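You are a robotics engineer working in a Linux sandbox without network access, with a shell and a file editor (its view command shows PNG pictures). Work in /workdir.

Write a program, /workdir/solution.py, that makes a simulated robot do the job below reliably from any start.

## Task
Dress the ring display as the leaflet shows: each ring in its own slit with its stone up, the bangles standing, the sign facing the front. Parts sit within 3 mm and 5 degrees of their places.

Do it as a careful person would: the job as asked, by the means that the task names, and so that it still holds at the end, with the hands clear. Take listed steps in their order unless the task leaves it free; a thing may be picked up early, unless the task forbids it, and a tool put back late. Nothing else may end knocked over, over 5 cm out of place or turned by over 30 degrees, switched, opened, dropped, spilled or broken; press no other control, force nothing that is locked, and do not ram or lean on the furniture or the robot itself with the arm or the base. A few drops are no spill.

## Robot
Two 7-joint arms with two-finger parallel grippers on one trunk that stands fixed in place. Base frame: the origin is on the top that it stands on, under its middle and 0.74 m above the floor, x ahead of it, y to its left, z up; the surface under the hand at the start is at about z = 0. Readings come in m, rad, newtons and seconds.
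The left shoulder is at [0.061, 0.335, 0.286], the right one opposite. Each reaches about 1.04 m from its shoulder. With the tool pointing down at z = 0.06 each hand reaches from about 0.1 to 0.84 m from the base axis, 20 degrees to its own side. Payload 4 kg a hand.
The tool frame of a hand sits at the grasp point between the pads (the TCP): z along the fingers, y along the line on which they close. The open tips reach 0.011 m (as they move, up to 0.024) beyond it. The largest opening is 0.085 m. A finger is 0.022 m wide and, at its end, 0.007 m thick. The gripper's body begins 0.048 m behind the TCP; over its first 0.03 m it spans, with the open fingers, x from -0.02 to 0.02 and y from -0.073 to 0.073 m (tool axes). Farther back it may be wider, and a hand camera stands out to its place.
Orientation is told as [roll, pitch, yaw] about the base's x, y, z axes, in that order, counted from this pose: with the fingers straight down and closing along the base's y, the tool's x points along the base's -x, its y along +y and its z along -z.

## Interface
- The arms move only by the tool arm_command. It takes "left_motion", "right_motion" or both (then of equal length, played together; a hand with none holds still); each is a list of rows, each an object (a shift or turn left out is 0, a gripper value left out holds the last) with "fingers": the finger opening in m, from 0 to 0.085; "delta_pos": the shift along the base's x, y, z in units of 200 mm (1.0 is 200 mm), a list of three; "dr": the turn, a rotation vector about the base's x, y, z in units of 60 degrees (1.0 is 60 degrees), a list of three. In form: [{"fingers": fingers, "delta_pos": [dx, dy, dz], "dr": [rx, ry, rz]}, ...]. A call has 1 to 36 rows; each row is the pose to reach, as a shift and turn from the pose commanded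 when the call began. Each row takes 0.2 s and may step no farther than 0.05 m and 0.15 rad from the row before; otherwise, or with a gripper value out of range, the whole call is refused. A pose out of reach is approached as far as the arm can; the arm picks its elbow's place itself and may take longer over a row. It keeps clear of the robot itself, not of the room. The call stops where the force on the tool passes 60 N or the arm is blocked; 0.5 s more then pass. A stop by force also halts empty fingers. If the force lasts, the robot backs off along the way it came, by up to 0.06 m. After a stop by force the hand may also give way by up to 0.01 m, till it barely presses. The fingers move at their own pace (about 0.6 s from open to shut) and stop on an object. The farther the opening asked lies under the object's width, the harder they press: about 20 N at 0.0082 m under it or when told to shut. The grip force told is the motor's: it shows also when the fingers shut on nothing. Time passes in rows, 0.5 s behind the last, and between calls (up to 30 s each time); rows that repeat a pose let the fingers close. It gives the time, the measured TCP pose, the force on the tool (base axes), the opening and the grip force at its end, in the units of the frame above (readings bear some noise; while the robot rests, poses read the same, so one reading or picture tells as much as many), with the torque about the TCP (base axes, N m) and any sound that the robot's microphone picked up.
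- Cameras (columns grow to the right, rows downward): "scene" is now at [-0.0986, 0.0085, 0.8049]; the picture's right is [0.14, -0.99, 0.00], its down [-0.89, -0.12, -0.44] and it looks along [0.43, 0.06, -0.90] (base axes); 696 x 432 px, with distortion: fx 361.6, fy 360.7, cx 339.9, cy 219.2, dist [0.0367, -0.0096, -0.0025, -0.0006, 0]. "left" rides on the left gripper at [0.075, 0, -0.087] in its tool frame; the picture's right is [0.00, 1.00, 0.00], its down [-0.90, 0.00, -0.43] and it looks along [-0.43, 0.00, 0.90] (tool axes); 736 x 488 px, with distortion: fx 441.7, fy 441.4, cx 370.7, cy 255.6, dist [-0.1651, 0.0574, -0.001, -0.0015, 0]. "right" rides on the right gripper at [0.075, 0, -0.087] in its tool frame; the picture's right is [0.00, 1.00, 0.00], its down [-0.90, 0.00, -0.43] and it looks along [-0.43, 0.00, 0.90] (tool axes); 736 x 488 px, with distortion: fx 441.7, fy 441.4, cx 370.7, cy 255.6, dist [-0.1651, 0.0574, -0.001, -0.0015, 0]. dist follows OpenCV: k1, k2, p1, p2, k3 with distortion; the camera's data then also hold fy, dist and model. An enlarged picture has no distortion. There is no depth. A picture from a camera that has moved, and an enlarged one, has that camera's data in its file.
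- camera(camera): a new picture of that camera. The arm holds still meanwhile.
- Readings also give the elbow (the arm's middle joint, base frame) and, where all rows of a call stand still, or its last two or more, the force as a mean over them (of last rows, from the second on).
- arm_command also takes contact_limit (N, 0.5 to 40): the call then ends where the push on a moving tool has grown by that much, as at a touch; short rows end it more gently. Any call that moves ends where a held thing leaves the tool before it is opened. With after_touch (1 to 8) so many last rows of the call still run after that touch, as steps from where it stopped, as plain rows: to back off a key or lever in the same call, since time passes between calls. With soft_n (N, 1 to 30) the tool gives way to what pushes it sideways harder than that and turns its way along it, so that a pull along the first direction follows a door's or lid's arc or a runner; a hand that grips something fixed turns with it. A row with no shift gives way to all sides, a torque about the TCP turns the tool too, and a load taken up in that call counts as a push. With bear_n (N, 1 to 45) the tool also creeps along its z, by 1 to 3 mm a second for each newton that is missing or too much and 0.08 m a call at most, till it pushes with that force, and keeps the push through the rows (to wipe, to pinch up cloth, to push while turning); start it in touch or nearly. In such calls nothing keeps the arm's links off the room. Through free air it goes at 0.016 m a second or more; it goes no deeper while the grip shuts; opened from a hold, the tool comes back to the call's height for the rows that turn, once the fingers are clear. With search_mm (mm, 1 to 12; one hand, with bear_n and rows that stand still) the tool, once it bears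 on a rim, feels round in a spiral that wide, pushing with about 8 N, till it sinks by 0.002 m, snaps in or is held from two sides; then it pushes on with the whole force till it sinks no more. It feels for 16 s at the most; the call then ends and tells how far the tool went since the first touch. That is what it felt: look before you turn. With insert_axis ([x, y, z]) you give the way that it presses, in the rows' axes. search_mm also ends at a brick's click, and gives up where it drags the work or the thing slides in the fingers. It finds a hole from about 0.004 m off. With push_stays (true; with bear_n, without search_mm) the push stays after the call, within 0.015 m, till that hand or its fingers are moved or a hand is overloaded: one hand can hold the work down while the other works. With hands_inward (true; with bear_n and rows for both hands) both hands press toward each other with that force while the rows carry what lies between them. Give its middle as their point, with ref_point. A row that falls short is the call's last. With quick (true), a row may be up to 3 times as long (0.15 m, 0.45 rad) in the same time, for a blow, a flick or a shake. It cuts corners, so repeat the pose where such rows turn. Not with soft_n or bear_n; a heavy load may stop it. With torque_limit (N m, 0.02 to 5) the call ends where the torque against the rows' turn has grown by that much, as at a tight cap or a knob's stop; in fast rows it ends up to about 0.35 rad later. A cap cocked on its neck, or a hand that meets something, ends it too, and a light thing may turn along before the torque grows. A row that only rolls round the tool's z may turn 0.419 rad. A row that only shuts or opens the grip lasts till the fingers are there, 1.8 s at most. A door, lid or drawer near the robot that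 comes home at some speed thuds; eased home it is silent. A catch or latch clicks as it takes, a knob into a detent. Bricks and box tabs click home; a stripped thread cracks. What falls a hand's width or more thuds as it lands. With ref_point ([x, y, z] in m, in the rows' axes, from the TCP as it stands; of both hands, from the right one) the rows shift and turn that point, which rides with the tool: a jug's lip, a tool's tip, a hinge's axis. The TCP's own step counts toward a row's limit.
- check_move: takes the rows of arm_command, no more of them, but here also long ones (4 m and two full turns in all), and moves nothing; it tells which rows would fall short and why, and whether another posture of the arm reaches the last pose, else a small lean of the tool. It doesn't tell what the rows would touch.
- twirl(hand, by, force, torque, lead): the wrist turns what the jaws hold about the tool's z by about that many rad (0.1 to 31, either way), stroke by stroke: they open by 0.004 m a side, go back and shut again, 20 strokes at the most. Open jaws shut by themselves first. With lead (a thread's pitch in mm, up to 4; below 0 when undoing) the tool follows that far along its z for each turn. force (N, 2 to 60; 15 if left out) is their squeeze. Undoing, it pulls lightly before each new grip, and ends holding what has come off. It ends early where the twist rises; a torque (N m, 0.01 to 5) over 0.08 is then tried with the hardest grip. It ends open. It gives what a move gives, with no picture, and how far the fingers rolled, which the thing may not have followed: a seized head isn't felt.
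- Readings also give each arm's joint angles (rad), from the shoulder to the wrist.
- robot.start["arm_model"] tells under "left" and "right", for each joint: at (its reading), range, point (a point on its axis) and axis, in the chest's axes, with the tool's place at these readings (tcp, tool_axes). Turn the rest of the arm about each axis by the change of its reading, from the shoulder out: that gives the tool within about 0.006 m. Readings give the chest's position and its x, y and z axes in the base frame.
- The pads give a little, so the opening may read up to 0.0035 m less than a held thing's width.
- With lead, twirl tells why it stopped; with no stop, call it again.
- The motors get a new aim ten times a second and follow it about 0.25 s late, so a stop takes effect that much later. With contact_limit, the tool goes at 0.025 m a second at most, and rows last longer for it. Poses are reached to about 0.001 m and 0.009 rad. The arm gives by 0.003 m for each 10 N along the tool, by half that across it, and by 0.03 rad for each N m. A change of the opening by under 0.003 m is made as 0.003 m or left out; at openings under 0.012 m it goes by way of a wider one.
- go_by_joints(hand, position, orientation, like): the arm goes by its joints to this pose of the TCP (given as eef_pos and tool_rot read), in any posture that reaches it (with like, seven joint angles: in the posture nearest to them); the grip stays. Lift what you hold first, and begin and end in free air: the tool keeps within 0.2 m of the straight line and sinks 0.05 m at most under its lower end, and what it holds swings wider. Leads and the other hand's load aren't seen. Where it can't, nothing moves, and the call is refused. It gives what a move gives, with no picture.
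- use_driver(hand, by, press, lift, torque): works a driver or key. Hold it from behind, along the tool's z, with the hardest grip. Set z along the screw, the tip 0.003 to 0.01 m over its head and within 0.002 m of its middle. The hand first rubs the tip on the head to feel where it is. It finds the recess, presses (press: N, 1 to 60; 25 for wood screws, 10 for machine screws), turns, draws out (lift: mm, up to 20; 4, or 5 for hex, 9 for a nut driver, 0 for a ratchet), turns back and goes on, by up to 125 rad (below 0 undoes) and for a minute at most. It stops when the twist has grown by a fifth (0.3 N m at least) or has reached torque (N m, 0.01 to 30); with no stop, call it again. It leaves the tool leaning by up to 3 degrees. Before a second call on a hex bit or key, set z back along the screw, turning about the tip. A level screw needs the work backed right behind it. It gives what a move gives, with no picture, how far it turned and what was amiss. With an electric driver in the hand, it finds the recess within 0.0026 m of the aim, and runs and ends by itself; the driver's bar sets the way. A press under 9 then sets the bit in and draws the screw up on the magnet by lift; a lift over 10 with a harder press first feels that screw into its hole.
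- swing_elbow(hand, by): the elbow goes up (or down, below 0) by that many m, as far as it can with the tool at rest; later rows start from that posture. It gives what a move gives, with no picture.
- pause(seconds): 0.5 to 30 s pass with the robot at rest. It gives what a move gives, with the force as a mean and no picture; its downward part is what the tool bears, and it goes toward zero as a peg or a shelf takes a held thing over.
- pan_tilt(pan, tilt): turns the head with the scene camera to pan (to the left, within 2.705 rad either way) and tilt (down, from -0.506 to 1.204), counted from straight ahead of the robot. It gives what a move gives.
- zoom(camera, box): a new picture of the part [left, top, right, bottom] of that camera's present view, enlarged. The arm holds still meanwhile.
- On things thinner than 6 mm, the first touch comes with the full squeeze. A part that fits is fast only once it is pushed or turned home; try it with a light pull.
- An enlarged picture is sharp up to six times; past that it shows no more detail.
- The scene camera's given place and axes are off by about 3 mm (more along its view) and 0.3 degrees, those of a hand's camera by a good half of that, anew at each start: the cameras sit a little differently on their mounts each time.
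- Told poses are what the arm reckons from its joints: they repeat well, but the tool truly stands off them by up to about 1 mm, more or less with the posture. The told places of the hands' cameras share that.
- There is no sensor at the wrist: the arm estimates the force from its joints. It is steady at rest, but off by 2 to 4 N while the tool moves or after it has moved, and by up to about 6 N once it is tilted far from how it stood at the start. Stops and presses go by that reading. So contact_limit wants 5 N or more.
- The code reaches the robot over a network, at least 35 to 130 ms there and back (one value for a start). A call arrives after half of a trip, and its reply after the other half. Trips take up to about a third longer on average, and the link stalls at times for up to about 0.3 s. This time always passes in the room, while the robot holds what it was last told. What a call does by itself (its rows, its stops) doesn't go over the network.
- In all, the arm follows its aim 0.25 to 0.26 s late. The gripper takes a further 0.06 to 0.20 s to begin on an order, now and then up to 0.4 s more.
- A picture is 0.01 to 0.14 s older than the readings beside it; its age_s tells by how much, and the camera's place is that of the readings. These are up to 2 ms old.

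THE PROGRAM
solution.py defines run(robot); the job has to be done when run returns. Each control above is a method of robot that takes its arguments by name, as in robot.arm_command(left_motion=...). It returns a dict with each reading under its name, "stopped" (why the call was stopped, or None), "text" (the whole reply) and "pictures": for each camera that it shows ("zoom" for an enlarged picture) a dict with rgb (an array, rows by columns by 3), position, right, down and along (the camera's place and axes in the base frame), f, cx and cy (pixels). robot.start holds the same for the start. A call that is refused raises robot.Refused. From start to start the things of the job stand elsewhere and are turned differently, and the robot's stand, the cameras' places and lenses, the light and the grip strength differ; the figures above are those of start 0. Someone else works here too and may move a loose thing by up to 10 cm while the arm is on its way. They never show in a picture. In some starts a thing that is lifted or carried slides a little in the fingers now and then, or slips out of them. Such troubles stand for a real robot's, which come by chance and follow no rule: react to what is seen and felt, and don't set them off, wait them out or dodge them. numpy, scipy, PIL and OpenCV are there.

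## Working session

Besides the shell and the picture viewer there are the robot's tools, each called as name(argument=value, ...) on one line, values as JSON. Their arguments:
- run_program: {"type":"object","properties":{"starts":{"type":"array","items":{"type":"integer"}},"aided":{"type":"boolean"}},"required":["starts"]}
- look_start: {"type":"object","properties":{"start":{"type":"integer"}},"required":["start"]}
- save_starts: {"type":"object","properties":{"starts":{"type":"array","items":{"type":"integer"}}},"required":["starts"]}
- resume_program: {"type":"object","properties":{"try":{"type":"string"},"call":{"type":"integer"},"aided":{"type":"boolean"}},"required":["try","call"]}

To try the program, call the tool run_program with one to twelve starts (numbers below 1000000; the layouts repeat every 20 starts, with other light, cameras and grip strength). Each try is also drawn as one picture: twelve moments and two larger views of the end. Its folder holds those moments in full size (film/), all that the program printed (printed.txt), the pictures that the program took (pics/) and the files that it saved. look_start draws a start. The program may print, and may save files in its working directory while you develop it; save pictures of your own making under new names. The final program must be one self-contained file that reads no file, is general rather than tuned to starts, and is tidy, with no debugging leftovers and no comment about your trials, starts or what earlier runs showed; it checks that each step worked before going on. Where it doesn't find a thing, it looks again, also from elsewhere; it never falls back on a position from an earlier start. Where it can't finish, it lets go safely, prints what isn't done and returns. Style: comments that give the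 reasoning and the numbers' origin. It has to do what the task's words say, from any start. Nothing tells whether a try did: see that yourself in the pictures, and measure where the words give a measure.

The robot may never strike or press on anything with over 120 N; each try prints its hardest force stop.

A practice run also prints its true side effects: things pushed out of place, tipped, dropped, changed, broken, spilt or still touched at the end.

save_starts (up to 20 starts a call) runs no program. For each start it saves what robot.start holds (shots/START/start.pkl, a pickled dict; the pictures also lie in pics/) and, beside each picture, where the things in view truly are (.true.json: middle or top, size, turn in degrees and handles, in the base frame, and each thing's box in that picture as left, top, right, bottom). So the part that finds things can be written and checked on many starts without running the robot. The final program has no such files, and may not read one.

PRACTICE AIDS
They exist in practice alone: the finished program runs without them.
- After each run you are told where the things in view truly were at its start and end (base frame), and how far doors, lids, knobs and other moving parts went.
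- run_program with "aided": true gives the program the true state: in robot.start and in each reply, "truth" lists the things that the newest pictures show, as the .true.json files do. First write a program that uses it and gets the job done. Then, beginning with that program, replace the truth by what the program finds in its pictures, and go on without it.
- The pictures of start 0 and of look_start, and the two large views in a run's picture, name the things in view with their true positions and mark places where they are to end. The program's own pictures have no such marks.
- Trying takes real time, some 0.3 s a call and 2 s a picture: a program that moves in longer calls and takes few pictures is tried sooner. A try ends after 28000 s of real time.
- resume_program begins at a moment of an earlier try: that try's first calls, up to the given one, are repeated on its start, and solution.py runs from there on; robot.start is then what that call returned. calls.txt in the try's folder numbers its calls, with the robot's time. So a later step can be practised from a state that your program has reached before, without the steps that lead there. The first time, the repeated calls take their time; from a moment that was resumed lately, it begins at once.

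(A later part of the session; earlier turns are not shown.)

run_program(starts=[176,177,178,179,180,181,182,183,204,205,209,214], aided=false)

```text
start 176: the program ran to its end; ended at 749 s after 585 calls; force stops 0; side effects: none; picture: runs/049_start176/film.png
truly, at the start (base frame, m): empty ring frame middle [0.203, 0.186, 0.019], turned 109.0 degrees; slotted ring pad middle [0.349, 0.179, 0.018], turned 95.0 degrees; empty ring frame middle [0.395, 0.342, 0.019], turned 93.0 degrees; slotted ring pad middle [0.282, 0.308, 0.018], turned 8.0 degrees; white pearl cocktail ring middle [0.219, -0.25, 0.03], turned -90.0 degrees; pink cocktail ring middle [0.191, -0.185, 0.029], turned -90.0 degrees; red cocktail ring middle [0.275, -0.25, 0.029], turned -90.0 degrees; orange cocktail ring middle [0.247, -0.185, 0.029], turned -90.0 degrees; blue cocktail ring middle [0.191, -0.25, 0.029], turned -90.0 degrees; green cocktail ring middle [0.275, -0.185, 0.029], turned -90.0 degrees; purple cocktail ring middle [0.247, -0.25, 0.029], turned -90.0 degrees; black cocktail ring middle [0.219, -0.185, 0.029], turned -90.0 degrees; slotted bangle block middle [0.389, -0.326, 0.022], turned -93.0 degrees; round gold display bangle middle [0.369, -0.205, 0.045], turned -90.0 degrees; round silver display bangle middle [0.331, -0.205, 0.045], turned -90.0 degrees; new season sign middle [0.385, 0.04, 0.047], turned -90.0 degrees
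truly, at the end (base frame, m): empty ring frame middle [0.255, 0.082, 0.03], turned 90.0 degrees; slotted ring pad middle [0.255, 0.082, 0.033], turned 90.0 degrees; empty ring frame middle [0.255, 0.016, 0.03], turned 90.0 degrees; slotted ring pad middle [0.255, 0.016, 0.033], turned -90.0 degrees; white pearl cocktail ring middle [0.287, 0.082, 0.047], turned 90.0 degrees; pink cocktail ring middle [0.266, 0.082, 0.046], turned 89.0 degrees; red cocktail ring middle [0.245, 0.082, 0.046], turned 89.0 degrees; orange cocktail ring middle [0.224, 0.082, 0.046], turned -90.0 degrees; blue cocktail ring middle [0.287, 0.015, 0.046], turned 90.0 degrees; green cocktail ring middle [0.266, 0.016, 0.046], turned 89.0 degrees; purple cocktail ring middle [0.244, 0.016, 0.046], turned 89.0 degrees; black cocktail ring middle [0.223, 0.016, 0.046], turned -90.0 degrees; slotted bangle block middle [0.255, -0.068, 0.033], turned -90.0 degrees; round gold display bangle middle [0.239, -0.067, 0.064], turned -90.0 degrees; round silver display bangle middle [0.27, -0.067, 0.064], turned -90.0 degrees; new season sign middle [0.321, -0.068, 0.064], turned -90.0 degrees
Setback: the sign did not go in.
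The display is dressed.

start 177: the program ran to its end; ended at 657 s after 520 calls; force stops 0; side effects: none; picture: runs/049_start177/film.png
truly, at the start (base frame, m): empty ring frame middle [0.181, 0.19, 0.019], turned 179.0 degrees; slotted ring pad middle [0.39, 0.197, 0.018], turned 64.0 degrees; empty ring frame middle [0.277, 0.372, 0.016], turned -177.0 degrees; slotted ring pad middle [0.402, 0.315, 0.018], turned -179.0 degrees; white pearl cocktail ring middle [0.219, -0.25, 0.03], turned -90.0 degrees; pink cocktail ring middle [0.191, -0.185, 0.029], turned -90.0 degrees; red cocktail ring middle [0.275, -0.25, 0.029], turned -90.0 degrees; orange cocktail ring middle [0.247, -0.185, 0.029], turned -90.0 degrees; blue cocktail ring middle [0.191, -0.25, 0.029], turned -90.0 degrees; green cocktail ring middle [0.275, -0.185, 0.029], turned -90.0 degrees; purple cocktail ring middle [0.247, -0.25, 0.029], turned -90.0 degrees; black cocktail ring middle [0.219, -0.185, 0.029], turned -90.0 degrees; slotted bangle block middle [0.371, -0.329, 0.022], turned -8.0 degrees; round gold display bangle middle [0.369, -0.205, 0.045], turned -90.0 degrees; round silver display bangle middle [0.331, -0.205, 0.045], turned -90.0 degrees; new season sign middle [0.385, 0.04, 0.047], turned -90.0 degrees
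truly, at the end (base frame, m): empty ring frame middle [0.254, 0.083, 0.03], turned 90.0 degrees; slotted ring pad middle [0.255, 0.083, 0.033], turned 90.0 degrees; empty ring frame middle [0.255, 0.017, 0.03], turned -90.0 degrees; slotted ring pad middle [0.255, 0.016, 0.033], turned 90.0 degrees; white pearl cocktail ring middle [0.287, 0.084, 0.047], turned 90.0 degrees; pink cocktail ring middle [0.265, 0.084, 0.046], turned 90.0 degrees; red cocktail ring middle [0.244, 0.084, 0.046], turned 91.0 degrees; orange cocktail ring middle [0.223, 0.083, 0.046], turned -90.0 degrees; blue cocktail ring middle [0.287, 0.017, 0.046], turned 90.0 degrees; green cocktail ring middle [0.266, 0.017, 0.046], turned 90.0 degrees; purple cocktail ring middle [0.244, 0.016, 0.046], turned 90.0 degrees; black cocktail ring middle [0.223, 0.017, 0.046], turned -90.0 degrees; slotted bangle block middle [0.255, -0.068, 0.033], turned -90.0 degrees; round gold display bangle middle [0.239, -0.068, 0.064], turned -90.0 degrees; round silver display bangle middle [0.271, -0.068, 0.064], turned -90.0 degrees; new season sign middle [0.32, -0.067, 0.064], turned -90.0 degrees
Setback: the fingers met something on their way to the frame.
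The display is dressed.

start 178: the program ran to its end; ended at 972 s after 759 calls; force stops 0; side effects: none; picture: runs/049_start178/film.png
truly, at the start (base frame, m): empty ring frame middle [0.23, 0.19, 0.019], turned -90.0 degrees; slotted ring pad middle [0.422, -0.079, 0.015], turned -174.0 degrees; empty ring frame middle [0.208, 0.301, 0.019], turned -170.0 degrees; slotted ring pad middle [0.323, 0.318, 0.018], turned 125.0 degrees; white pearl cocktail ring middle [0.219, -0.25, 0.03], turned -90.0 degrees; pink cocktail ring middle [0.191, -0.185, 0.029], turned -90.0 degrees; red cocktail ring middle [0.275, -0.25, 0.029], turned -90.0 degrees; orange cocktail ring middle [0.247, -0.185, 0.029], turned -90.0 degrees; blue cocktail ring middle [0.191, -0.25, 0.029], turned -90.0 degrees; green cocktail ring middle [0.275, -0.185, 0.029], turned -90.0 degrees; purple cocktail ring middle [0.247, -0.25, 0.029], turned -90.0 degrees; black cocktail ring middle [0.219, -0.185, 0.029], turned -90.0 degrees; slotted bangle block middle [0.386, -0.311, 0.022], turned 159.0 degrees; round gold display bangle middle [0.369, -0.205, 0.045], turned -90.0 degrees; round silver display bangle middle [0.331, -0.205, 0.045], turned -90.0 degrees; new season sign middle [0.385, 0.04, 0.047], turned -90.0 degrees
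truly, at the end (base frame, m): empty ring frame middle [0.254, 0.016, 0.03], turned -90.0 degrees; slotted ring pad middle [0.253, 0.016, 0.033], turned 90.0 degrees; empty ring frame middle [0.254, 0.083, 0.03], turned 90.0 degrees; slotted ring pad middle [0.254, 0.083, 0.033], turned 90.0 degrees; white pearl cocktail ring middle [0.286, 0.083, 0.047], turned 90.0 degrees; pink cocktail ring middle [0.265, 0.084, 0.046], turned 91.0 degrees; red cocktail ring middle [0.243, 0.083, 0.046], turned 90.0 degrees; orange cocktail ring middle [0.222, 0.084, 0.046], turned -90.0 degrees; blue cocktail ring middle [0.285, 0.017, 0.046], turned 89.0 degrees; green cocktail ring middle [0.264, 0.017, 0.046], turned 90.0 degrees; purple cocktail ring middle [0.243, 0.016, 0.046], turned 89.0 degrees; black cocktail ring middle [0.222, 0.017, 0.046], turned -90.0 degrees; slotted bangle block middle [0.254, -0.068, 0.033], turned 90.0 degrees; round gold display bangle middle [0.238, -0.067, 0.064], turned -90.0 degrees; round silver display bangle middle [0.27, -0.067, 0.064], turned -90.0 degrees; new season sign middle [0.32, -0.067, 0.064], turned -90.0 degrees
Setback: the frame is not where it was.
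Setback: the pearl ring has slid in the fingers.
Setback: the sign did not go in.
The display is dressed.

start 179: the program ran to its end; ended at 663 s after 547 calls; force stops 0; side effects: none; picture: runs/049_start179/film.png
truly, at the start (base frame, m): empty ring frame middle [0.23, 0.19, 0.019], turned -90.0 degrees; slotted ring pad middle [0.348, 0.19, 0.018], turned -90.0 degrees; empty ring frame middle [0.197, 0.317, 0.019], turned 32.0 degrees; slotted ring pad middle [0.448, 0.274, 0.014], turned 133.0 degrees; white pearl cocktail ring middle [0.219, -0.25, 0.03], turned -90.0 degrees; pink cocktail ring middle [0.191, -0.185, 0.029], turned -90.0 degrees; red cocktail ring middle [0.275, -0.25, 0.029], turned -90.0 degrees; orange cocktail ring middle [0.247, -0.185, 0.029], turned -90.0 degrees; blue cocktail ring middle [0.191, -0.25, 0.029], turned -90.0 degrees; green cocktail ring middle [0.275, -0.185, 0.029], turned -90.0 degrees; purple cocktail ring middle [0.247, -0.25, 0.029], turned -90.0 degrees; black cocktail ring middle [0.219, -0.185, 0.029], turned -90.0 degrees; slotted bangle block middle [0.368, -0.295, 0.022], turned -87.0 degrees; round gold display bangle middle [0.369, -0.205, 0.045], turned -90.0 degrees; round silver display bangle middle [0.331, -0.205, 0.045], turned -90.0 degrees; new season sign middle [0.385, 0.04, 0.048], turned -90.0 degrees
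truly, at the end (base frame, m): empty ring frame middle [0.254, 0.083, 0.03], turned -90.0 degrees; slotted ring pad middle [0.254, 0.083, 0.033], turned -90.0 degrees; empty ring frame middle [0.254, 0.016, 0.03], turned -90.0 degrees; slotted ring pad middle [0.254, 0.017, 0.033], turned 90.0 degrees; white pearl cocktail ring middle [0.286, 0.083, 0.047], turned 90.0 degrees; pink cocktail ring middle [0.265, 0.083, 0.046], turned 90.0 degrees; red cocktail ring middle [0.243, 0.083, 0.046], turned 89.0 degrees; orange cocktail ring middle [0.222, 0.083, 0.046], turned -89.0 degrees; blue cocktail ring middle [0.286, 0.017, 0.046], turned 90.0 degrees; green cocktail ring middle [0.265, 0.016, 0.046], turned 90.0 degrees; purple cocktail ring middle [0.243, 0.017, 0.046], turned 90.0 degrees; black cocktail ring middle [0.222, 0.017, 0.046], turned -90.0 degrees; slotted bangle block middle [0.255, -0.068, 0.033], turned -90.0 degrees; round gold display bangle middle [0.239, -0.068, 0.064], turned -89.0 degrees; round silver display bangle middle [0.271, -0.068, 0.064], turned -89.0 degrees; new season sign middle [0.321, -0.068, 0.064], turned -90.0 degrees
Setback: the pearl ring has slid in the fingers.
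Setback: the sign did not go in.
The display is dressed.

start 180: the program ran to its end; ended at 639 s after 541 calls; force stops 0; side effects: none; picture: runs/049_start180/film.png
truly, at the start (base frame, m): empty ring frame middle [0.266, 0.194, 0.019], turned -92.0 degrees; slotted ring pad middle [0.413, 0.147, 0.017], turned -36.0 degrees; empty ring frame middle [0.19, 0.286, 0.019], turned -49.0 degrees; slotted ring pad middle [0.378, 0.318, 0.018], turned -4.0 degrees; white pearl cocktail ring middle [0.219, -0.25, 0.03], turned -90.0 degrees; pink cocktail ring middle [0.191, -0.185, 0.029], turned -90.0 degrees; red cocktail ring middle [0.275, -0.25, 0.029], turned -90.0 degrees; orange cocktail ring middle [0.247, -0.185, 0.029], turned -90.0 degrees; blue cocktail ring middle [0.191, -0.25, 0.029], turned -90.0 degrees; green cocktail ring middle [0.275, -0.185, 0.029], turned -90.0 degrees; purple cocktail ring middle [0.247, -0.25, 0.029], turned -90.0 degrees; black cocktail ring middle [0.219, -0.185, 0.029], turned -90.0 degrees; slotted bangle block middle [0.39, -0.321, 0.022], turned -134.0 degrees; round gold display bangle middle [0.369, -0.205, 0.045], turned -90.0 degrees; round silver display bangle middle [0.331, -0.205, 0.045], turned -90.0 degrees; new season sign middle [0.385, 0.04, 0.047], turned -90.0 degrees
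truly, at the end (base frame, m): empty ring frame middle [0.255, 0.083, 0.03], turned -90.0 degrees; slotted ring pad middle [0.255, 0.016, 0.033], turned -90.0 degrees; empty ring frame middle [0.254, 0.016, 0.03], turned -90.0 degrees; slotted ring pad middle [0.255, 0.083, 0.033], turned -90.0 degrees; orange cocktail ring middle [0.224, 0.083, 0.046], turned -89.0 degrees; blue cocktail ring middle [0.287, 0.016, 0.046], turned 90.0 degrees; green cocktail ring middle [0.265, 0.017, 0.046], turned 90.0 degrees; purple cocktail ring middle [0.244, 0.016, 0.046], turned 90.0 degrees; black cocktail ring middle [0.223, 0.017, 0.046], turned -90.0 degrees; slotted bangle block middle [0.254, -0.068, 0.033], turned -90.0 degrees; round gold display bangle middle [0.238, -0.068, 0.064], turned -90.0 degrees; round silver display bangle middle [0.27, -0.068, 0.064], turned -90.0 degrees; new season sign middle [0.321, -0.068, 0.064], turned -90.0 degrees
Setback: the red ring has slid in the fingers.
The display is dressed.

start 181: the program ran to its end; ended at 731 s after 547 calls; force stops 0; side effects: none; picture: runs/049_start181/film.png
truly, at the start (base frame, m): empty ring frame middle [0.23, 0.09, 0.019], turned -90.0 degrees; slotted ring pad middle [0.394, 0.085, 0.018], turned 57.0 degrees; empty ring frame middle [0.157, 0.161, 0.017], turned 89.0 degrees; slotted ring pad middle [0.44, 0.189, 0.014], turned 75.0 degrees; blue cocktail ring middle [0.191, -0.35, 0.029], turned -90.0 degrees; green cocktail ring middle [0.275, -0.285, 0.029], turned -90.0 degrees; black cocktail ring middle [0.219, -0.285, 0.029], turned -90.0 degrees; slotted bangle block middle [0.324, -0.42, 0.022], turned 30.0 degrees; round gold display bangle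 middle [0.369, -0.305, 0.045], turned -90.0 degrees; round silver display bangle middle [0.331, -0.305, 0.045], turned -90.0 degrees; new season sign middle [0.385, -0.06, 0.047], turned -90.0 degrees; pink polishing cloth middle [0.341, -0.584, 0.039], its own corners [[0.388, -0.507, 0.016], [0.348, -0.57, 0.005], [0.377, -0.686, 0.063], [0.296, -0.541, 0.041]], 23% lying open; cloth basket middle [0.423, -0.6, 0.04], turned -90.0 degrees; purple display cloth middle [0.487, -0.648, 0.034], its own corners [[0.516, -0.558, 0.006], [0.477, -0.63, 0.005], [0.522, -0.701, 0.094], [0.504, -0.621, 0.04]], 16% lying open; display deck middle [0.268, -0.1, 0.023], turned -90.0 degrees; ring display leaflet middle [0.565, -0.137, 0.133], turned -90.0 degrees
truly, at the end (base frame, m): empty ring frame middle [0.255, -0.083, 0.03], turned -90.0 degrees; slotted ring pad middle [0.255, -0.017, 0.033], turned 90.0 degrees; empty ring frame middle [0.254, -0.017, 0.03], turned -90.0 degrees; slotted ring pad middle [0.255, -0.084, 0.033], turned 90.0 degrees; white pearl cocktail ring middle [0.286, -0.017, 0.047], turned 90.0 degrees; pink cocktail ring middle [0.265, -0.017, 0.046], turned 90.0 degrees; red cocktail ring middle [0.244, -0.017, 0.046], turned 91.0 degrees; orange cocktail ring middle [0.223, -0.017, 0.046], turned -90.0 degrees; blue cocktail ring middle [0.287, -0.084, 0.046], turned 90.0 degrees; green cocktail ring middle [0.266, -0.083, 0.046], turned 90.0 degrees; purple cocktail ring middle [0.245, -0.084, 0.046], turned 89.0 degrees; black cocktail ring middle [0.223, -0.083, 0.046], turned -90.0 degrees; slotted bangle block middle [0.254, -0.168, 0.033], turned 90.0 degrees; round gold display bangle middle [0.238, -0.168, 0.064], turned -90.0 degrees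; round silver display bangle middle [0.27, -0.168, 0.064], turned -90.0 degrees; new season sign middle [0.321, -0.168, 0.064], turned -90.0 degrees
The display is dressed.

start 182: the program ran to its end; ended at 1539 s after 1034 calls; force stops 0; side effects: none; picture: runs/049_start182/film.png
truly, at the start (base frame, m): empty ring frame middle [0.171, 0.25, 0.019], turned -66.0 degrees; slotted ring pad middle [0.397, 0.235, 0.018], turned 26.0 degrees; empty ring frame middle [0.23, 0.325, 0.019], turned -90.0 degrees; slotted ring pad middle [0.308, 0.406, 0.017], turned -76.0 degrees; white pearl cocktail ring middle [0.219, -0.2, 0.03], turned -90.0 degrees; pink cocktail ring middle [0.191, -0.135, 0.029], turned -90.0 degrees; red cocktail ring middle [0.275, -0.2, 0.029], turned -90.0 degrees; blue cocktail ring middle [0.191, -0.2, 0.029], turned -90.0 degrees; green cocktail ring middle [0.275, -0.135, 0.029], turned -90.0 degrees; purple cocktail ring middle [0.247, -0.2, 0.029], turned -90.0 degrees; slotted bangle block middle [0.42, -0.264, 0.02], turned 101.0 degrees; round gold display bangle middle [0.369, -0.155, 0.045], turned -90.0 degrees; round silver display bangle middle [0.331, -0.155, 0.045], turned -90.0 degrees; new season sign middle [0.385, 0.09, 0.047], turned -90.0 degrees; ring display leaflet middle [0.575, 0.101, 0.133], turned -89.0 degrees; display deck middle [0.268, 0.05, 0.023], turned -90.0 degrees
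truly, at the end (base frame, m): empty ring frame middle [0.253, 0.133, 0.03], turned -90.0 degrees; slotted ring pad middle [0.253, 0.134, 0.033], turned -90.0 degrees; empty ring frame middle [0.254, 0.066, 0.03], turned -90.0 degrees; slotted ring pad middle [0.254, 0.066, 0.033], turned -90.0 degrees; white pearl cocktail ring middle [0.285, 0.134, 0.047], turned -88.0 degrees; pink cocktail ring middle [0.263, 0.134, 0.046], turned -89.0 degrees; red cocktail ring middle [0.244, 0.101, 0.029], turned -70.0 degrees; blue cocktail ring middle [0.286, 0.066, 0.046], turned 91.0 degrees; green cocktail ring middle [0.265, 0.065, 0.046], turned 90.0 degrees; purple cocktail ring middle [0.243, 0.065, 0.046], turned 90.0 degrees; black cocktail ring middle [0.222, 0.066, 0.046], turned -91.0 degrees; slotted bangle block middle [0.255, -0.018, 0.033], turned 90.0 degrees; round gold display bangle middle [0.239, -0.018, 0.064], turned 90.0 degrees; round silver display bangle middle [0.271, -0.018, 0.064], turned -90.0 degrees; new season sign middle [0.321, -0.019, 0.064], turned -90.0 degrees
Setback: the red ring slipped out of the fingers.
Setback: the red ring is not to be found.
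Setback: the gold bangle slipped out of the fingers.
Setback: the red ring is not to be found.
Setback: the red ring is not to be found.
Setback: the red ring is not to be found.
Setback: the red ring is not to be found.
Not done: red ring.

start 183: the program ran to its end; ended at 837 s after 661 calls; force stops 0; side effects: none; picture: runs/049_start183/film.png
truly, at the start (base frame, m): empty ring frame middle [0.23, 0.19, 0.019], turned -90.0 degrees; slotted ring pad middle [0.348, 0.19, 0.018], turned -90.0 degrees; empty ring frame middle [0.186, 0.284, 0.019], turned 169.0 degrees; slotted ring pad middle [0.302, 0.294, 0.018], turned 28.0 degrees; white pearl cocktail ring middle [0.219, -0.25, 0.03], turned -90.0 degrees; pink cocktail ring middle [0.191, -0.185, 0.029], turned -90.0 degrees; red cocktail ring middle [0.275, -0.25, 0.029], turned -90.0 degrees; orange cocktail ring middle [0.247, -0.185, 0.029], turned -90.0 degrees; blue cocktail ring middle [0.191, -0.25, 0.029], turned -90.0 degrees; green cocktail ring middle [0.275, -0.185, 0.029], turned -90.0 degrees; purple cocktail ring middle [0.247, -0.25, 0.029], turned -90.0 degrees; black cocktail ring middle [0.219, -0.185, 0.029], turned -90.0 degrees; slotted bangle block middle [0.414, -0.294, 0.021], turned 160.0 degrees; round gold display bangle middle [0.369, -0.205, 0.045], turned -90.0 degrees; round silver display bangle middle [0.331, -0.205, 0.045], turned -90.0 degrees; new season sign middle [0.385, 0.04, 0.048], turned -90.0 degrees
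truly, at the end (base frame, m): empty ring frame middle [0.254, 0.083, 0.03], turned -90.0 degrees; slotted ring pad middle [0.254, 0.016, 0.033], turned -91.0 degrees; empty ring frame middle [0.254, 0.016, 0.03], turned 90.0 degrees; slotted ring pad middle [0.253, 0.083, 0.033], turned -90.0 degrees; white pearl cocktail ring middle [0.285, 0.083, 0.047], turned -90.0 degrees; pink cocktail ring middle [0.263, 0.082, 0.046], turned 90.0 degrees; red cocktail ring middle [0.242, 0.082, 0.046], turned 91.0 degrees; orange cocktail ring middle [0.221, 0.083, 0.046], turned -89.0 degrees; blue cocktail ring middle [0.286, 0.015, 0.046], turned -91.0 degrees; green cocktail ring middle [0.264, 0.015, 0.046], turned -92.0 degrees; purple cocktail ring middle [0.243, 0.016, 0.046], turned -91.0 degrees; black cocktail ring middle [0.222, 0.016, 0.046], turned 90.0 degrees; slotted bangle block middle [0.255, -0.068, 0.033], turned 91.0 degrees; round gold display bangle middle [0.239, -0.069, 0.064], turned -90.0 degrees; round silver display bangle middle [0.271, -0.068, 0.064], turned -89.0 degrees; new season sign middle [0.319, -0.068, 0.064], turned -90.0 degrees
Setback: the fingers did not shut on the pearl ring as they should.
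Setback: the sign did not go in.
Setback: the sign did not go in.
Setback: the sign did not go in.
The display is dressed.

start 204: the program ran to its end; ended at 847 s after 648 calls; force stops 0; side effects: none; picture: runs/049_start204/film.png
truly, at the start (base frame, m): empty ring frame middle [0.23, 0.09, 0.019], turned -90.0 degrees; slotted ring pad middle [0.382, 0.096, 0.018], turned -15.0 degrees; empty ring frame middle [0.182, 0.211, 0.019], turned 42.0 degrees; slotted ring pad middle [0.339, 0.245, 0.018], turned 30.0 degrees; white pearl cocktail ring middle [0.219, -0.35, 0.03], turned -90.0 degrees; pink cocktail ring middle [0.154, -0.301, 0.004], turned 165.0 degrees; red cocktail ring middle [0.275, -0.35, 0.029], turned -90.0 degrees; orange cocktail ring middle [0.247, -0.285, 0.029], turned -90.0 degrees; blue cocktail ring middle [0.191, -0.35, 0.029], turned -90.0 degrees; green cocktail ring middle [0.275, -0.285, 0.029], turned -90.0 degrees; purple cocktail ring middle [0.247, -0.35, 0.029], turned -90.0 degrees; black cocktail ring middle [0.219, -0.285, 0.029], turned -90.0 degrees; slotted bangle block middle [0.35, -0.41, 0.022], turned -90.0 degrees; round gold display bangle middle [0.369, -0.305, 0.045], turned -90.0 degrees; round silver display bangle middle [0.331, -0.305, 0.045], turned -90.0 degrees; new season sign middle [0.385, -0.06, 0.047], turned -90.0 degrees
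truly, at the end (base frame, m): empty ring frame middle [0.254, -0.083, 0.03], turned -90.0 degrees; slotted ring pad middle [0.254, -0.084, 0.033], turned -90.0 degrees; empty ring frame middle [0.254, -0.016, 0.03], turned -90.0 degrees; slotted ring pad middle [0.254, -0.016, 0.033], turned -90.0 degrees; white pearl cocktail ring middle [0.286, -0.016, 0.047], turned 90.0 degrees; pink cocktail ring middle [0.265, -0.016, 0.046], turned 90.0 degrees; red cocktail ring middle [0.244, -0.016, 0.046], turned 91.0 degrees; orange cocktail ring middle [0.222, -0.016, 0.046], turned -89.0 degrees; blue cocktail ring middle [0.286, -0.084, 0.046], turned 89.0 degrees; green cocktail ring middle [0.265, -0.084, 0.046], turned 89.0 degrees; purple cocktail ring middle [0.243, -0.084, 0.046], turned 89.0 degrees; black cocktail ring middle [0.222, -0.084, 0.046], turned -91.0 degrees; slotted bangle block middle [0.255, -0.168, 0.033], turned -90.0 degrees; round gold display bangle middle [0.239, -0.168, 0.064], turned -90.0 degrees; round silver display bangle middle [0.271, -0.168, 0.064], turned -90.0 degrees; new season sign middle [0.32, -0.168, 0.064], turned -90.0 degrees
Setback: no room for the fingers at the pink ring.
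Setback: no room or no reach for the hand at the pink ring.
Setback: the pink ring slipped out of the fingers.
Setback: the block has slid in the fingers.
The display is dressed.

start 205: the program ran to its end; ended at 777 s after 642 calls; force stops 0; side effects: none; picture: runs/049_start205/film.png
truly, at the start (base frame, m): empty ring frame middle [0.23, 0.19, 0.019], turned -90.0 degrees; slotted ring pad middle [0.348, 0.19, 0.018], turned -90.0 degrees; empty ring frame middle [0.416, 0.345, 0.017], turned 79.0 degrees; slotted ring pad middle [0.263, 0.27, 0.018], turned -127.0 degrees; pink cocktail ring middle [0.191, -0.185, 0.029], turned -90.0 degrees; orange cocktail ring middle [0.247, -0.185, 0.029], turned -90.0 degrees; blue cocktail ring middle [0.19, -0.319, 0.013], turned -131.0 degrees; purple cocktail ring middle [0.247, -0.25, 0.029], turned -90.0 degrees; black cocktail ring middle [0.219, -0.185, 0.029], turned -90.0 degrees; slotted bangle block middle [0.369, -0.324, 0.022], turned 159.0 degrees; round gold display bangle middle [0.369, -0.205, 0.045], turned -90.0 degrees; round silver display bangle middle [0.331, -0.205, 0.045], turned -90.0 degrees; new season sign middle [0.385, 0.04, 0.047], turned -90.0 degrees; ring display leaflet middle [0.565, -0.03, 0.133], turned -94.0 degrees; pink polishing cloth middle [0.341, -0.484, 0.039], its own corners [[0.388, -0.407, 0.016], [0.348, -0.47, 0.005], [0.377, -0.586, 0.063], [0.296, -0.441, 0.041]], 23% lying open; cloth basket middle [0.423, -0.5, 0.04], turned -90.0 degrees
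truly, at the end (base frame, m): empty ring frame middle [0.254, 0.083, 0.03], turned -90.0 degrees; slotted ring pad middle [0.254, 0.016, 0.033], turned -90.0 degrees; empty ring frame middle [0.254, 0.016, 0.03], turned 90.0 degrees; slotted ring pad middle [0.254, 0.083, 0.033], turned 90.0 degrees; white pearl cocktail ring middle [0.286, 0.083, 0.047], turned 90.0 degrees; pink cocktail ring middle [0.264, 0.083, 0.046], turned 90.0 degrees; red cocktail ring middle [0.243, 0.083, 0.046], turned 90.0 degrees; orange cocktail ring middle [0.222, 0.083, 0.046], turned -90.0 degrees; blue cocktail ring middle [0.286, 0.016, 0.046], turned 90.0 degrees; green cocktail ring middle [0.265, 0.016, 0.046], turned 90.0 degrees; purple cocktail ring middle [0.244, 0.016, 0.046], turned 90.0 degrees; black cocktail ring middle [0.222, 0.016, 0.046], turned -91.0 degrees; slotted bangle block middle [0.255, -0.068, 0.033], turned 90.0 degrees; round gold display bangle middle [0.239, -0.068, 0.064], turned -91.0 degrees; round silver display bangle middle [0.271, -0.068, 0.064], turned -90.0 degrees; new season sign middle [0.32, -0.068, 0.064], turned -90.0 degrees
Setback: the purple ring did not go in.
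Setback: the sign did not go in.
Setback: the sign did not go in.
Setback: the sign did not go in.
The display is dressed.

start 209: the program ran to its end; ended at 840 s after 651 calls; force stops 0; side effects: none; picture: runs/049_start209/film.png
truly, at the start (base frame, m): empty ring frame middle [0.241, 0.077, 0.019], turned -98.0 degrees; slotted ring pad middle [0.33, 0.104, 0.018], turned 175.0 degrees; empty ring frame middle [0.136, 0.201, 0.019], turned 89.0 degrees; slotted ring pad middle [0.238, 0.274, 0.015], turned -29.0 degrees; white pearl cocktail ring middle [0.169, -0.35, 0.03], turned -90.0 degrees; pink cocktail ring middle [0.141, -0.285, 0.029], turned -90.0 degrees; red cocktail ring middle [0.225, -0.35, 0.029], turned -90.0 degrees; orange cocktail ring middle [0.197, -0.285, 0.029], turned -90.0 degrees; blue cocktail ring middle [0.141, -0.35, 0.029], turned -90.0 degrees; green cocktail ring middle [0.225, -0.285, 0.029], turned -90.0 degrees; purple cocktail ring middle [0.197, -0.35, 0.029], turned -90.0 degrees; black cocktail ring middle [0.169, -0.285, 0.029], turned -90.0 degrees; slotted bangle block middle [0.345, -0.395, 0.022], turned -7.0 degrees; round gold display bangle middle [0.319, -0.305, 0.045], turned -90.0 degrees; round silver display bangle middle [0.281, -0.305, 0.045], turned -90.0 degrees; new season sign middle [0.335, -0.06, 0.047], turned -90.0 degrees
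truly, at the end (base frame, m): empty ring frame middle [0.203, -0.017, 0.03], turned -90.0 degrees; slotted ring pad middle [0.204, -0.085, 0.033], turned 90.0 degrees; empty ring frame middle [0.204, -0.085, 0.03], turned 90.0 degrees; slotted ring pad middle [0.203, -0.017, 0.033], turned -90.0 degrees; white pearl cocktail ring middle [0.235, -0.017, 0.047], turned 91.0 degrees; pink cocktail ring middle [0.213, -0.017, 0.046], turned -90.0 degrees; red cocktail ring middle [0.192, -0.018, 0.046], turned 90.0 degrees; orange cocktail ring middle [0.171, -0.017, 0.046], turned -90.0 degrees; blue cocktail ring middle [0.236, -0.085, 0.046], turned 90.0 degrees; green cocktail ring middle [0.215, -0.085, 0.046], turned 90.0 degrees; purple cocktail ring middle [0.193, -0.085, 0.046], turned 90.0 degrees; black cocktail ring middle [0.172, -0.085, 0.046], turned -89.0 degrees; slotted bangle block middle [0.204, -0.168, 0.033], turned 90.0 degrees; round gold display bangle middle [0.188, -0.168, 0.064], turned -90.0 degrees; round silver display bangle middle [0.22, -0.168, 0.064], turned -90.0 degrees; new season sign middle [0.27, -0.168, 0.064], turned -90.0 degrees
Setback: the frame is not where it was.
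Setback: the sign slipped out of the fingers.
Setback: the sign did not go in.
Setback: the sign did not go in.
The display is dressed.

start 214: the program ran to its end; ended at 759 s after 620 calls; force stops 0; side effects: none; picture: runs/049_start214/film.png
truly, at the start (base frame, m): empty ring frame middle [0.16, 0.179, 0.017], turned 91.0 degrees; slotted ring pad middle [0.359, 0.219, 0.018], turned -68.0 degrees; empty ring frame middle [0.241, 0.263, 0.019], turned -67.0 degrees; slotted ring pad middle [0.422, 0.327, 0.016], turned -80.0 degrees; blue cocktail ring middle [0.191, -0.25, 0.029], turned -90.0 degrees; slotted bangle block middle [0.393, -0.338, 0.022], turned -91.0 degrees; round gold display bangle middle [0.369, -0.205, 0.045], turned -90.0 degrees; round silver display bangle middle [0.331, -0.205, 0.045], turned -90.0 degrees; new season sign middle [0.385, 0.04, 0.047], turned -90.0 degrees; ring display leaflet middle [0.555, -0.033, 0.133], turned -91.0 degrees; pink polishing cloth middle [0.341, -0.484, 0.039], its own corners [[0.388, -0.407, 0.016], [0.348, -0.47, 0.005], [0.377, -0.586, 0.063], [0.296, -0.441, 0.041]], 23% lying open; cloth basket middle [0.423, -0.5, 0.04], turned -90.0 degrees; display deck middle [0.268, 0.0, 0.023], turned -90.0 degrees; purple display cloth middle [0.487, -0.548, 0.034], its own corners [[0.516, -0.458, 0.006], [0.477, -0.53, 0.005], [0.522, -0.601, 0.094], [0.504, -0.521, 0.04]], 16% lying open; ring display board middle [0.288, 0.0, 0.014], turned -90.0 degrees; yellow dusting cloth middle [0.353, -0.583, 0.045], its own corners [[0.391, -0.509, 0.005], [0.348, -0.568, 0.005], [0.348, -0.622, 0.003], [0.297, -0.633, 0.05]], 18% lying open
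truly, at the end (base frame, m): empty ring frame middle [0.254, 0.084, 0.03], turned -90.0 degrees; slotted ring pad middle [0.254, 0.084, 0.033], turned -90.0 degrees; empty ring frame middle [0.254, 0.016, 0.03], turned -90.0 degrees; slotted ring pad middle [0.253, 0.016, 0.033], turned -89.0 degrees; white pearl cocktail ring middle [0.286, 0.084, 0.047], turned 90.0 degrees; pink cocktail ring middle [0.265, 0.083, 0.046], turned 90.0 degrees; red cocktail ring middle [0.244, 0.084, 0.046], turned 90.0 degrees; orange cocktail ring middle [0.223, 0.084, 0.046], turned -91.0 degrees; blue cocktail ring middle [0.285, 0.016, 0.046], turned 90.0 degrees; green cocktail ring middle [0.264, 0.016, 0.046], turned 91.0 degrees; purple cocktail ring middle [0.243, 0.016, 0.046], turned 90.0 degrees; black cocktail ring middle [0.221, 0.016, 0.046], turned -89.0 degrees; slotted bangle block middle [0.255, -0.068, 0.033], turned 90.0 degrees; round gold display bangle middle [0.239, -0.068, 0.064], turned -90.0 degrees; round silver display bangle middle [0.27, -0.068, 0.064], turned -90.0 degrees; new season sign middle [0.32, -0.068, 0.064], turned -90.0 degrees
Setback: no room or no reach for the hand at the green ring.
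Setback: the sign did not go in.
Setback: the sign did not go in.
Setback: the sign did not go in.
The display is dressed.
```

```bash
cd /workdir/dev; python t52.py 049; python t51.py 049; cat t51.py; cat u1.py; cat pl.py
```

```text
049_start176 max mm 1.8 | deg: fra0.3 fra0.1 pad0.1 pad0.2 ora3.6 red1.4 pin3.8 pea3.0 bla2.2 pur4.1 gre1.2 blu2.7 blo0.1 gol0.7 sil0.5 sig1.9 | minq 0.39
049_start177 max mm 1.3 | deg: fra0.1 fra0.1 pad0.1 pad0.1 ora2.1 red1.8 pin3.0 pea1.1 bla1.0 pur1.2 gre2.0 blu3.3 blo0.4 gol1.8 sil1.0 sig0.4 | minq 0.36
049_start178 max mm 1.3 | deg: fra0.0 fra0.1 pad0.2 pad0.3 ora5.2 red1.7 pin3.4 pea2.5 bla5.2 pur3.2 gre1.8 blu2.4 blo0.1 gol1.5 sil0.4 sig0.3 | minq 0.39
049_start179 max mm 1.1 | deg: fra0.1 fra0.2 pad0.2 pad0.1 ora2.8 red2.7 pin2.3 pea0.9 bla2.2 pur2.9 gre2.9 blu2.6 blo0.5 gol1.4 sil1.0 sig1.7 | minq 0.32
049_start180 max mm 1.6 | deg: fra0.1 fra0.1 pad0.4 pad0.1 ora3.3 red1.1 pin0.8 pea3.1 bla2.9 pur2.1 gre3.0 blu2.8 blo0.5 gol0.9 sil0.7 sig1.9 | minq 0.35
049_start181 max mm 1.1 | deg: fra0.1 fra0.0 pad0.2 pad0.2 ora4.3 red3.9 pin1.8 pea1.8 bla2.3 pur3.1 gre1.9 blu4.2 blo0.1 gol1.2 sil0.3 sig1.6 | minq 0.37
049_start182 max mm 2.1 | deg: fra0.3 fra0.2 pad0.3 pad0.2 ora2.8 red19.9 pin1.9 pea1.9 bla3.3 pur3.0 gre2.6 blu4.4 blo0.2 gol1.4 sil0.8 sig1.4 | minq 0.14
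049_start183 max mm 1.4 | deg: fra0.1 fra0.5 pad0.1 pad0.5 ora2.8 red1.9 pin1.2 pea1.0 bla3.4 pur1.9 gre3.5 blu1.7 blo0.5 gol1.5 sil1.1 sig2.0 | minq 0.36
049_start204 max mm 1.2 | deg: fra0.0 fra0.3 pad0.1 pad0.3 ora1.9 red2.8 pin2.1 pea4.1 bla3.7 pur2.2 gre4.2 blu3.6 blo0.2 gol2.1 sil0.6 sig0.9 | minq 0.40
049_start205 max mm 1.0 | deg: fra0.1 fra0.0 pad0.4 pad0.2 ora2.8 red3.5 pin2.9 pea3.7 bla4.0 pur1.9 gre1.9 blu2.6 blo0.1 gol1.4 sil0.7 sig0.5 | minq 0.39
049_start209 max mm 1.8 | deg: fra0.2 fra0.4 pad0.3 pad0.2 ora3.0 red4.4 pin2.6 pea2.7 bla1.5 pur1.6 gre1.9 blu0.9 blo0.0 gol0.5 sil0.4 sig0.3 | minq 0.39
049_start214 max mm 1.3 | deg: fra0.3 fra0.2 pad0.4 pad0.5 ora4.0 red1.7 pin2.8 pea0.9 bla3.5 pur1.3 gre2.4 blu0.6 blo0.2 gol1.1 sil0.6 sig0.2 | minq 0.38
# montage of the deck in the last survey of each try
import sys,glob,json,os,numpy as np,cv2
sys.path.insert(0,'/workdir/dev')
import importlib.util
sp=importlib.util.spec_from_file_location('S','/workdir/dev/final_a.py'); S=importlib.util.module_from_spec(sp); sys.modules['S']=S; sp.loader.exec_module(S)
from PIL import Image
def pic(f):
    j=json.load(open(f[:-4]+'.json')); j['rgb']=np.array(Image.open(f).convert('RGB')); return j
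def last_views(d):
    fs=sorted(glob.glob(d+'/pics/*_zoom.png'),key=lambda f:int(os.path.basename(f).split('_')[0]))[-8:]
    return [S.View.of(pic(f)) for f in fs]
if __name__=='__main__':
    ims=[]
    for d in sorted(glob.glob('/workdir/runs/%s*'%sys.argv[1])):
        tiles=last_views(d)
        v=S.overhead(tiles,S.WORK_AREA,20,0.7)
        g=S.sweep(S.DECK,v,S.pose(S.DECK_TOP*S.Z,np.arange(-10,11,5)[:,None]*S.DEG*S.Z),8)[:3]
        f=S.fit(S.STAND,[v],g,5,S.DEG)
        x,y=f.pose[:2,3]
        o=S.overhead(tiles,(x-75,y-120,x+100,y+120),35,0.5).rgb.copy()
        o=np.clip(o*1.0/np.percentile(o,99,axis=(0,1))*255,0,255).astype(np.uint8)[:348,:478]
        cv2.putText(o,os.path.basename(d),(4,14),0,0.5,(255,255,0),1); ims.append(o)
    while len(ims)%3: ims.append(0*ims[0])
    Image.fromarray(np.vstack([np.hstack(ims[i:i+3]) for i in range(0,len(ims),3)])).save('/workdir/v/a.png')
import sys,cv2,numpy as np
d=sys.argv[1]; ims=[cv2.imread(f'/workdir/runs/{d}/pics/{n}.png') for n in sys.argv[2:]]
ims=[cv2.resize(i,(736,int(736*i.shape[0]/i.shape[1]))) for i in ims]
h=max(i.shape[0] for i in ims); ims=[np.pad(i,((0,h-i.shape[0]),(0,0),(0,0))) for i in ims]
for i,n in zip(ims,sys.argv[2:]): cv2.putText(i,n,(5,20),0,0.7,(0,255,255),2)
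if len(ims)%2: ims.append(0*ims[0])
cv2.imwrite('/workdir/v/a.png',np.vstack([np.hstack(ims[k:k+2]) for k in range(0,len(ims),2)]))
from lib import *
import os
from PIL import Image
def pic(f):
    j=json.load(open(f[:-4]+'.json')); j['rgb']=np.array(Image.open(f).convert('RGB')); return j
def files(d,kind):
    return sorted([f for k in kind for f in glob.glob(f'/workdir/runs/{d}/pics/*_{k}.png')],key=num)
num=lambda f:int(os.path.basename(f).split('_')[0])
def table(d,placed=True):
    fs=files(d,['zoom'])[:8]; v=overhead([View.of(pic(f)) for f in fs],WORK_AREA,20,0.7); T=Table(None)
    f=fit(STAND,[v],sweep(DECK,v,pose(DECK_TOP*Z,np.arange(-45,46,5)[:,None]*DEG*Z),8)[:3],5,DEG)
    T.stand.pose=pose(v.at_height(v.project(f.pose[None,:3,3])[0],np.array(DECK_TOP)),rotvec(f.pose)*Z)
    if placed:
        for p in T.parts: p.pose=p.place.pose; p.done=True
    return T
def handview(T,d,n,gap=20):
    f=[f for f in files(d,['left','right']) if num(f)==n][0]; side=f[:-4].split('_')[-1]
    p0=pic(f'/workdir/runs/{d}/pics/000_{side}.png'); p=pic(f)
    M=pose((75,0,-87)); M[:3,:3]=Rotation.from_matrix(np.column_stack([(0,1,0),(-.9027,0,-.4303),(-.4303,0,.9027)])).as_matrix()
    v=View.of(p); tool=v.camera@inv(M)
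    for h in finger_hulls(gap): v.blank(apply(tool,h),3)
    others=[q for q in T.parts if q.pose is not None and apart(q.pose,tool)[0]<250]
    a=fit(STAND,[v],T.stand.pose,4,0.5*DEG,others,tries=50)
    v.camera=T.stand.pose@inv(a.pose)@v.camera
    c=files(d,[side])[1]; w=View.of(pic(c)); b=fit(STAND,[w],T.stand.pose,5,0.5*DEG,tries=50); w.camera=T.stand.pose@inv(b.pose)@w.camera
    v.white=T.deck_colour(w)
    return v,a,tool
def scene(T,d,n):
    fs=[f for f in files(d,['zoom']) if num(f)>n][:8]; v=overhead([View.of(pic(f)) for f in fs],WORK_AREA,20,0.7)
    f=fit(STAND,[v],T.stand.pose,5,DEG,[p for p in T.parts if p.pose is not None])
    v.camera=T.stand.pose@inv(f.pose)@v.camera; v=overhead([v],WORK_AREA,20,0.7); v.white=T.deck_colour(v); return v
Q=lambda f:'q%.2f c%.2f e%.2f s%.2f'%(f.quality,f.coverage,f.evenness,f.score)
```

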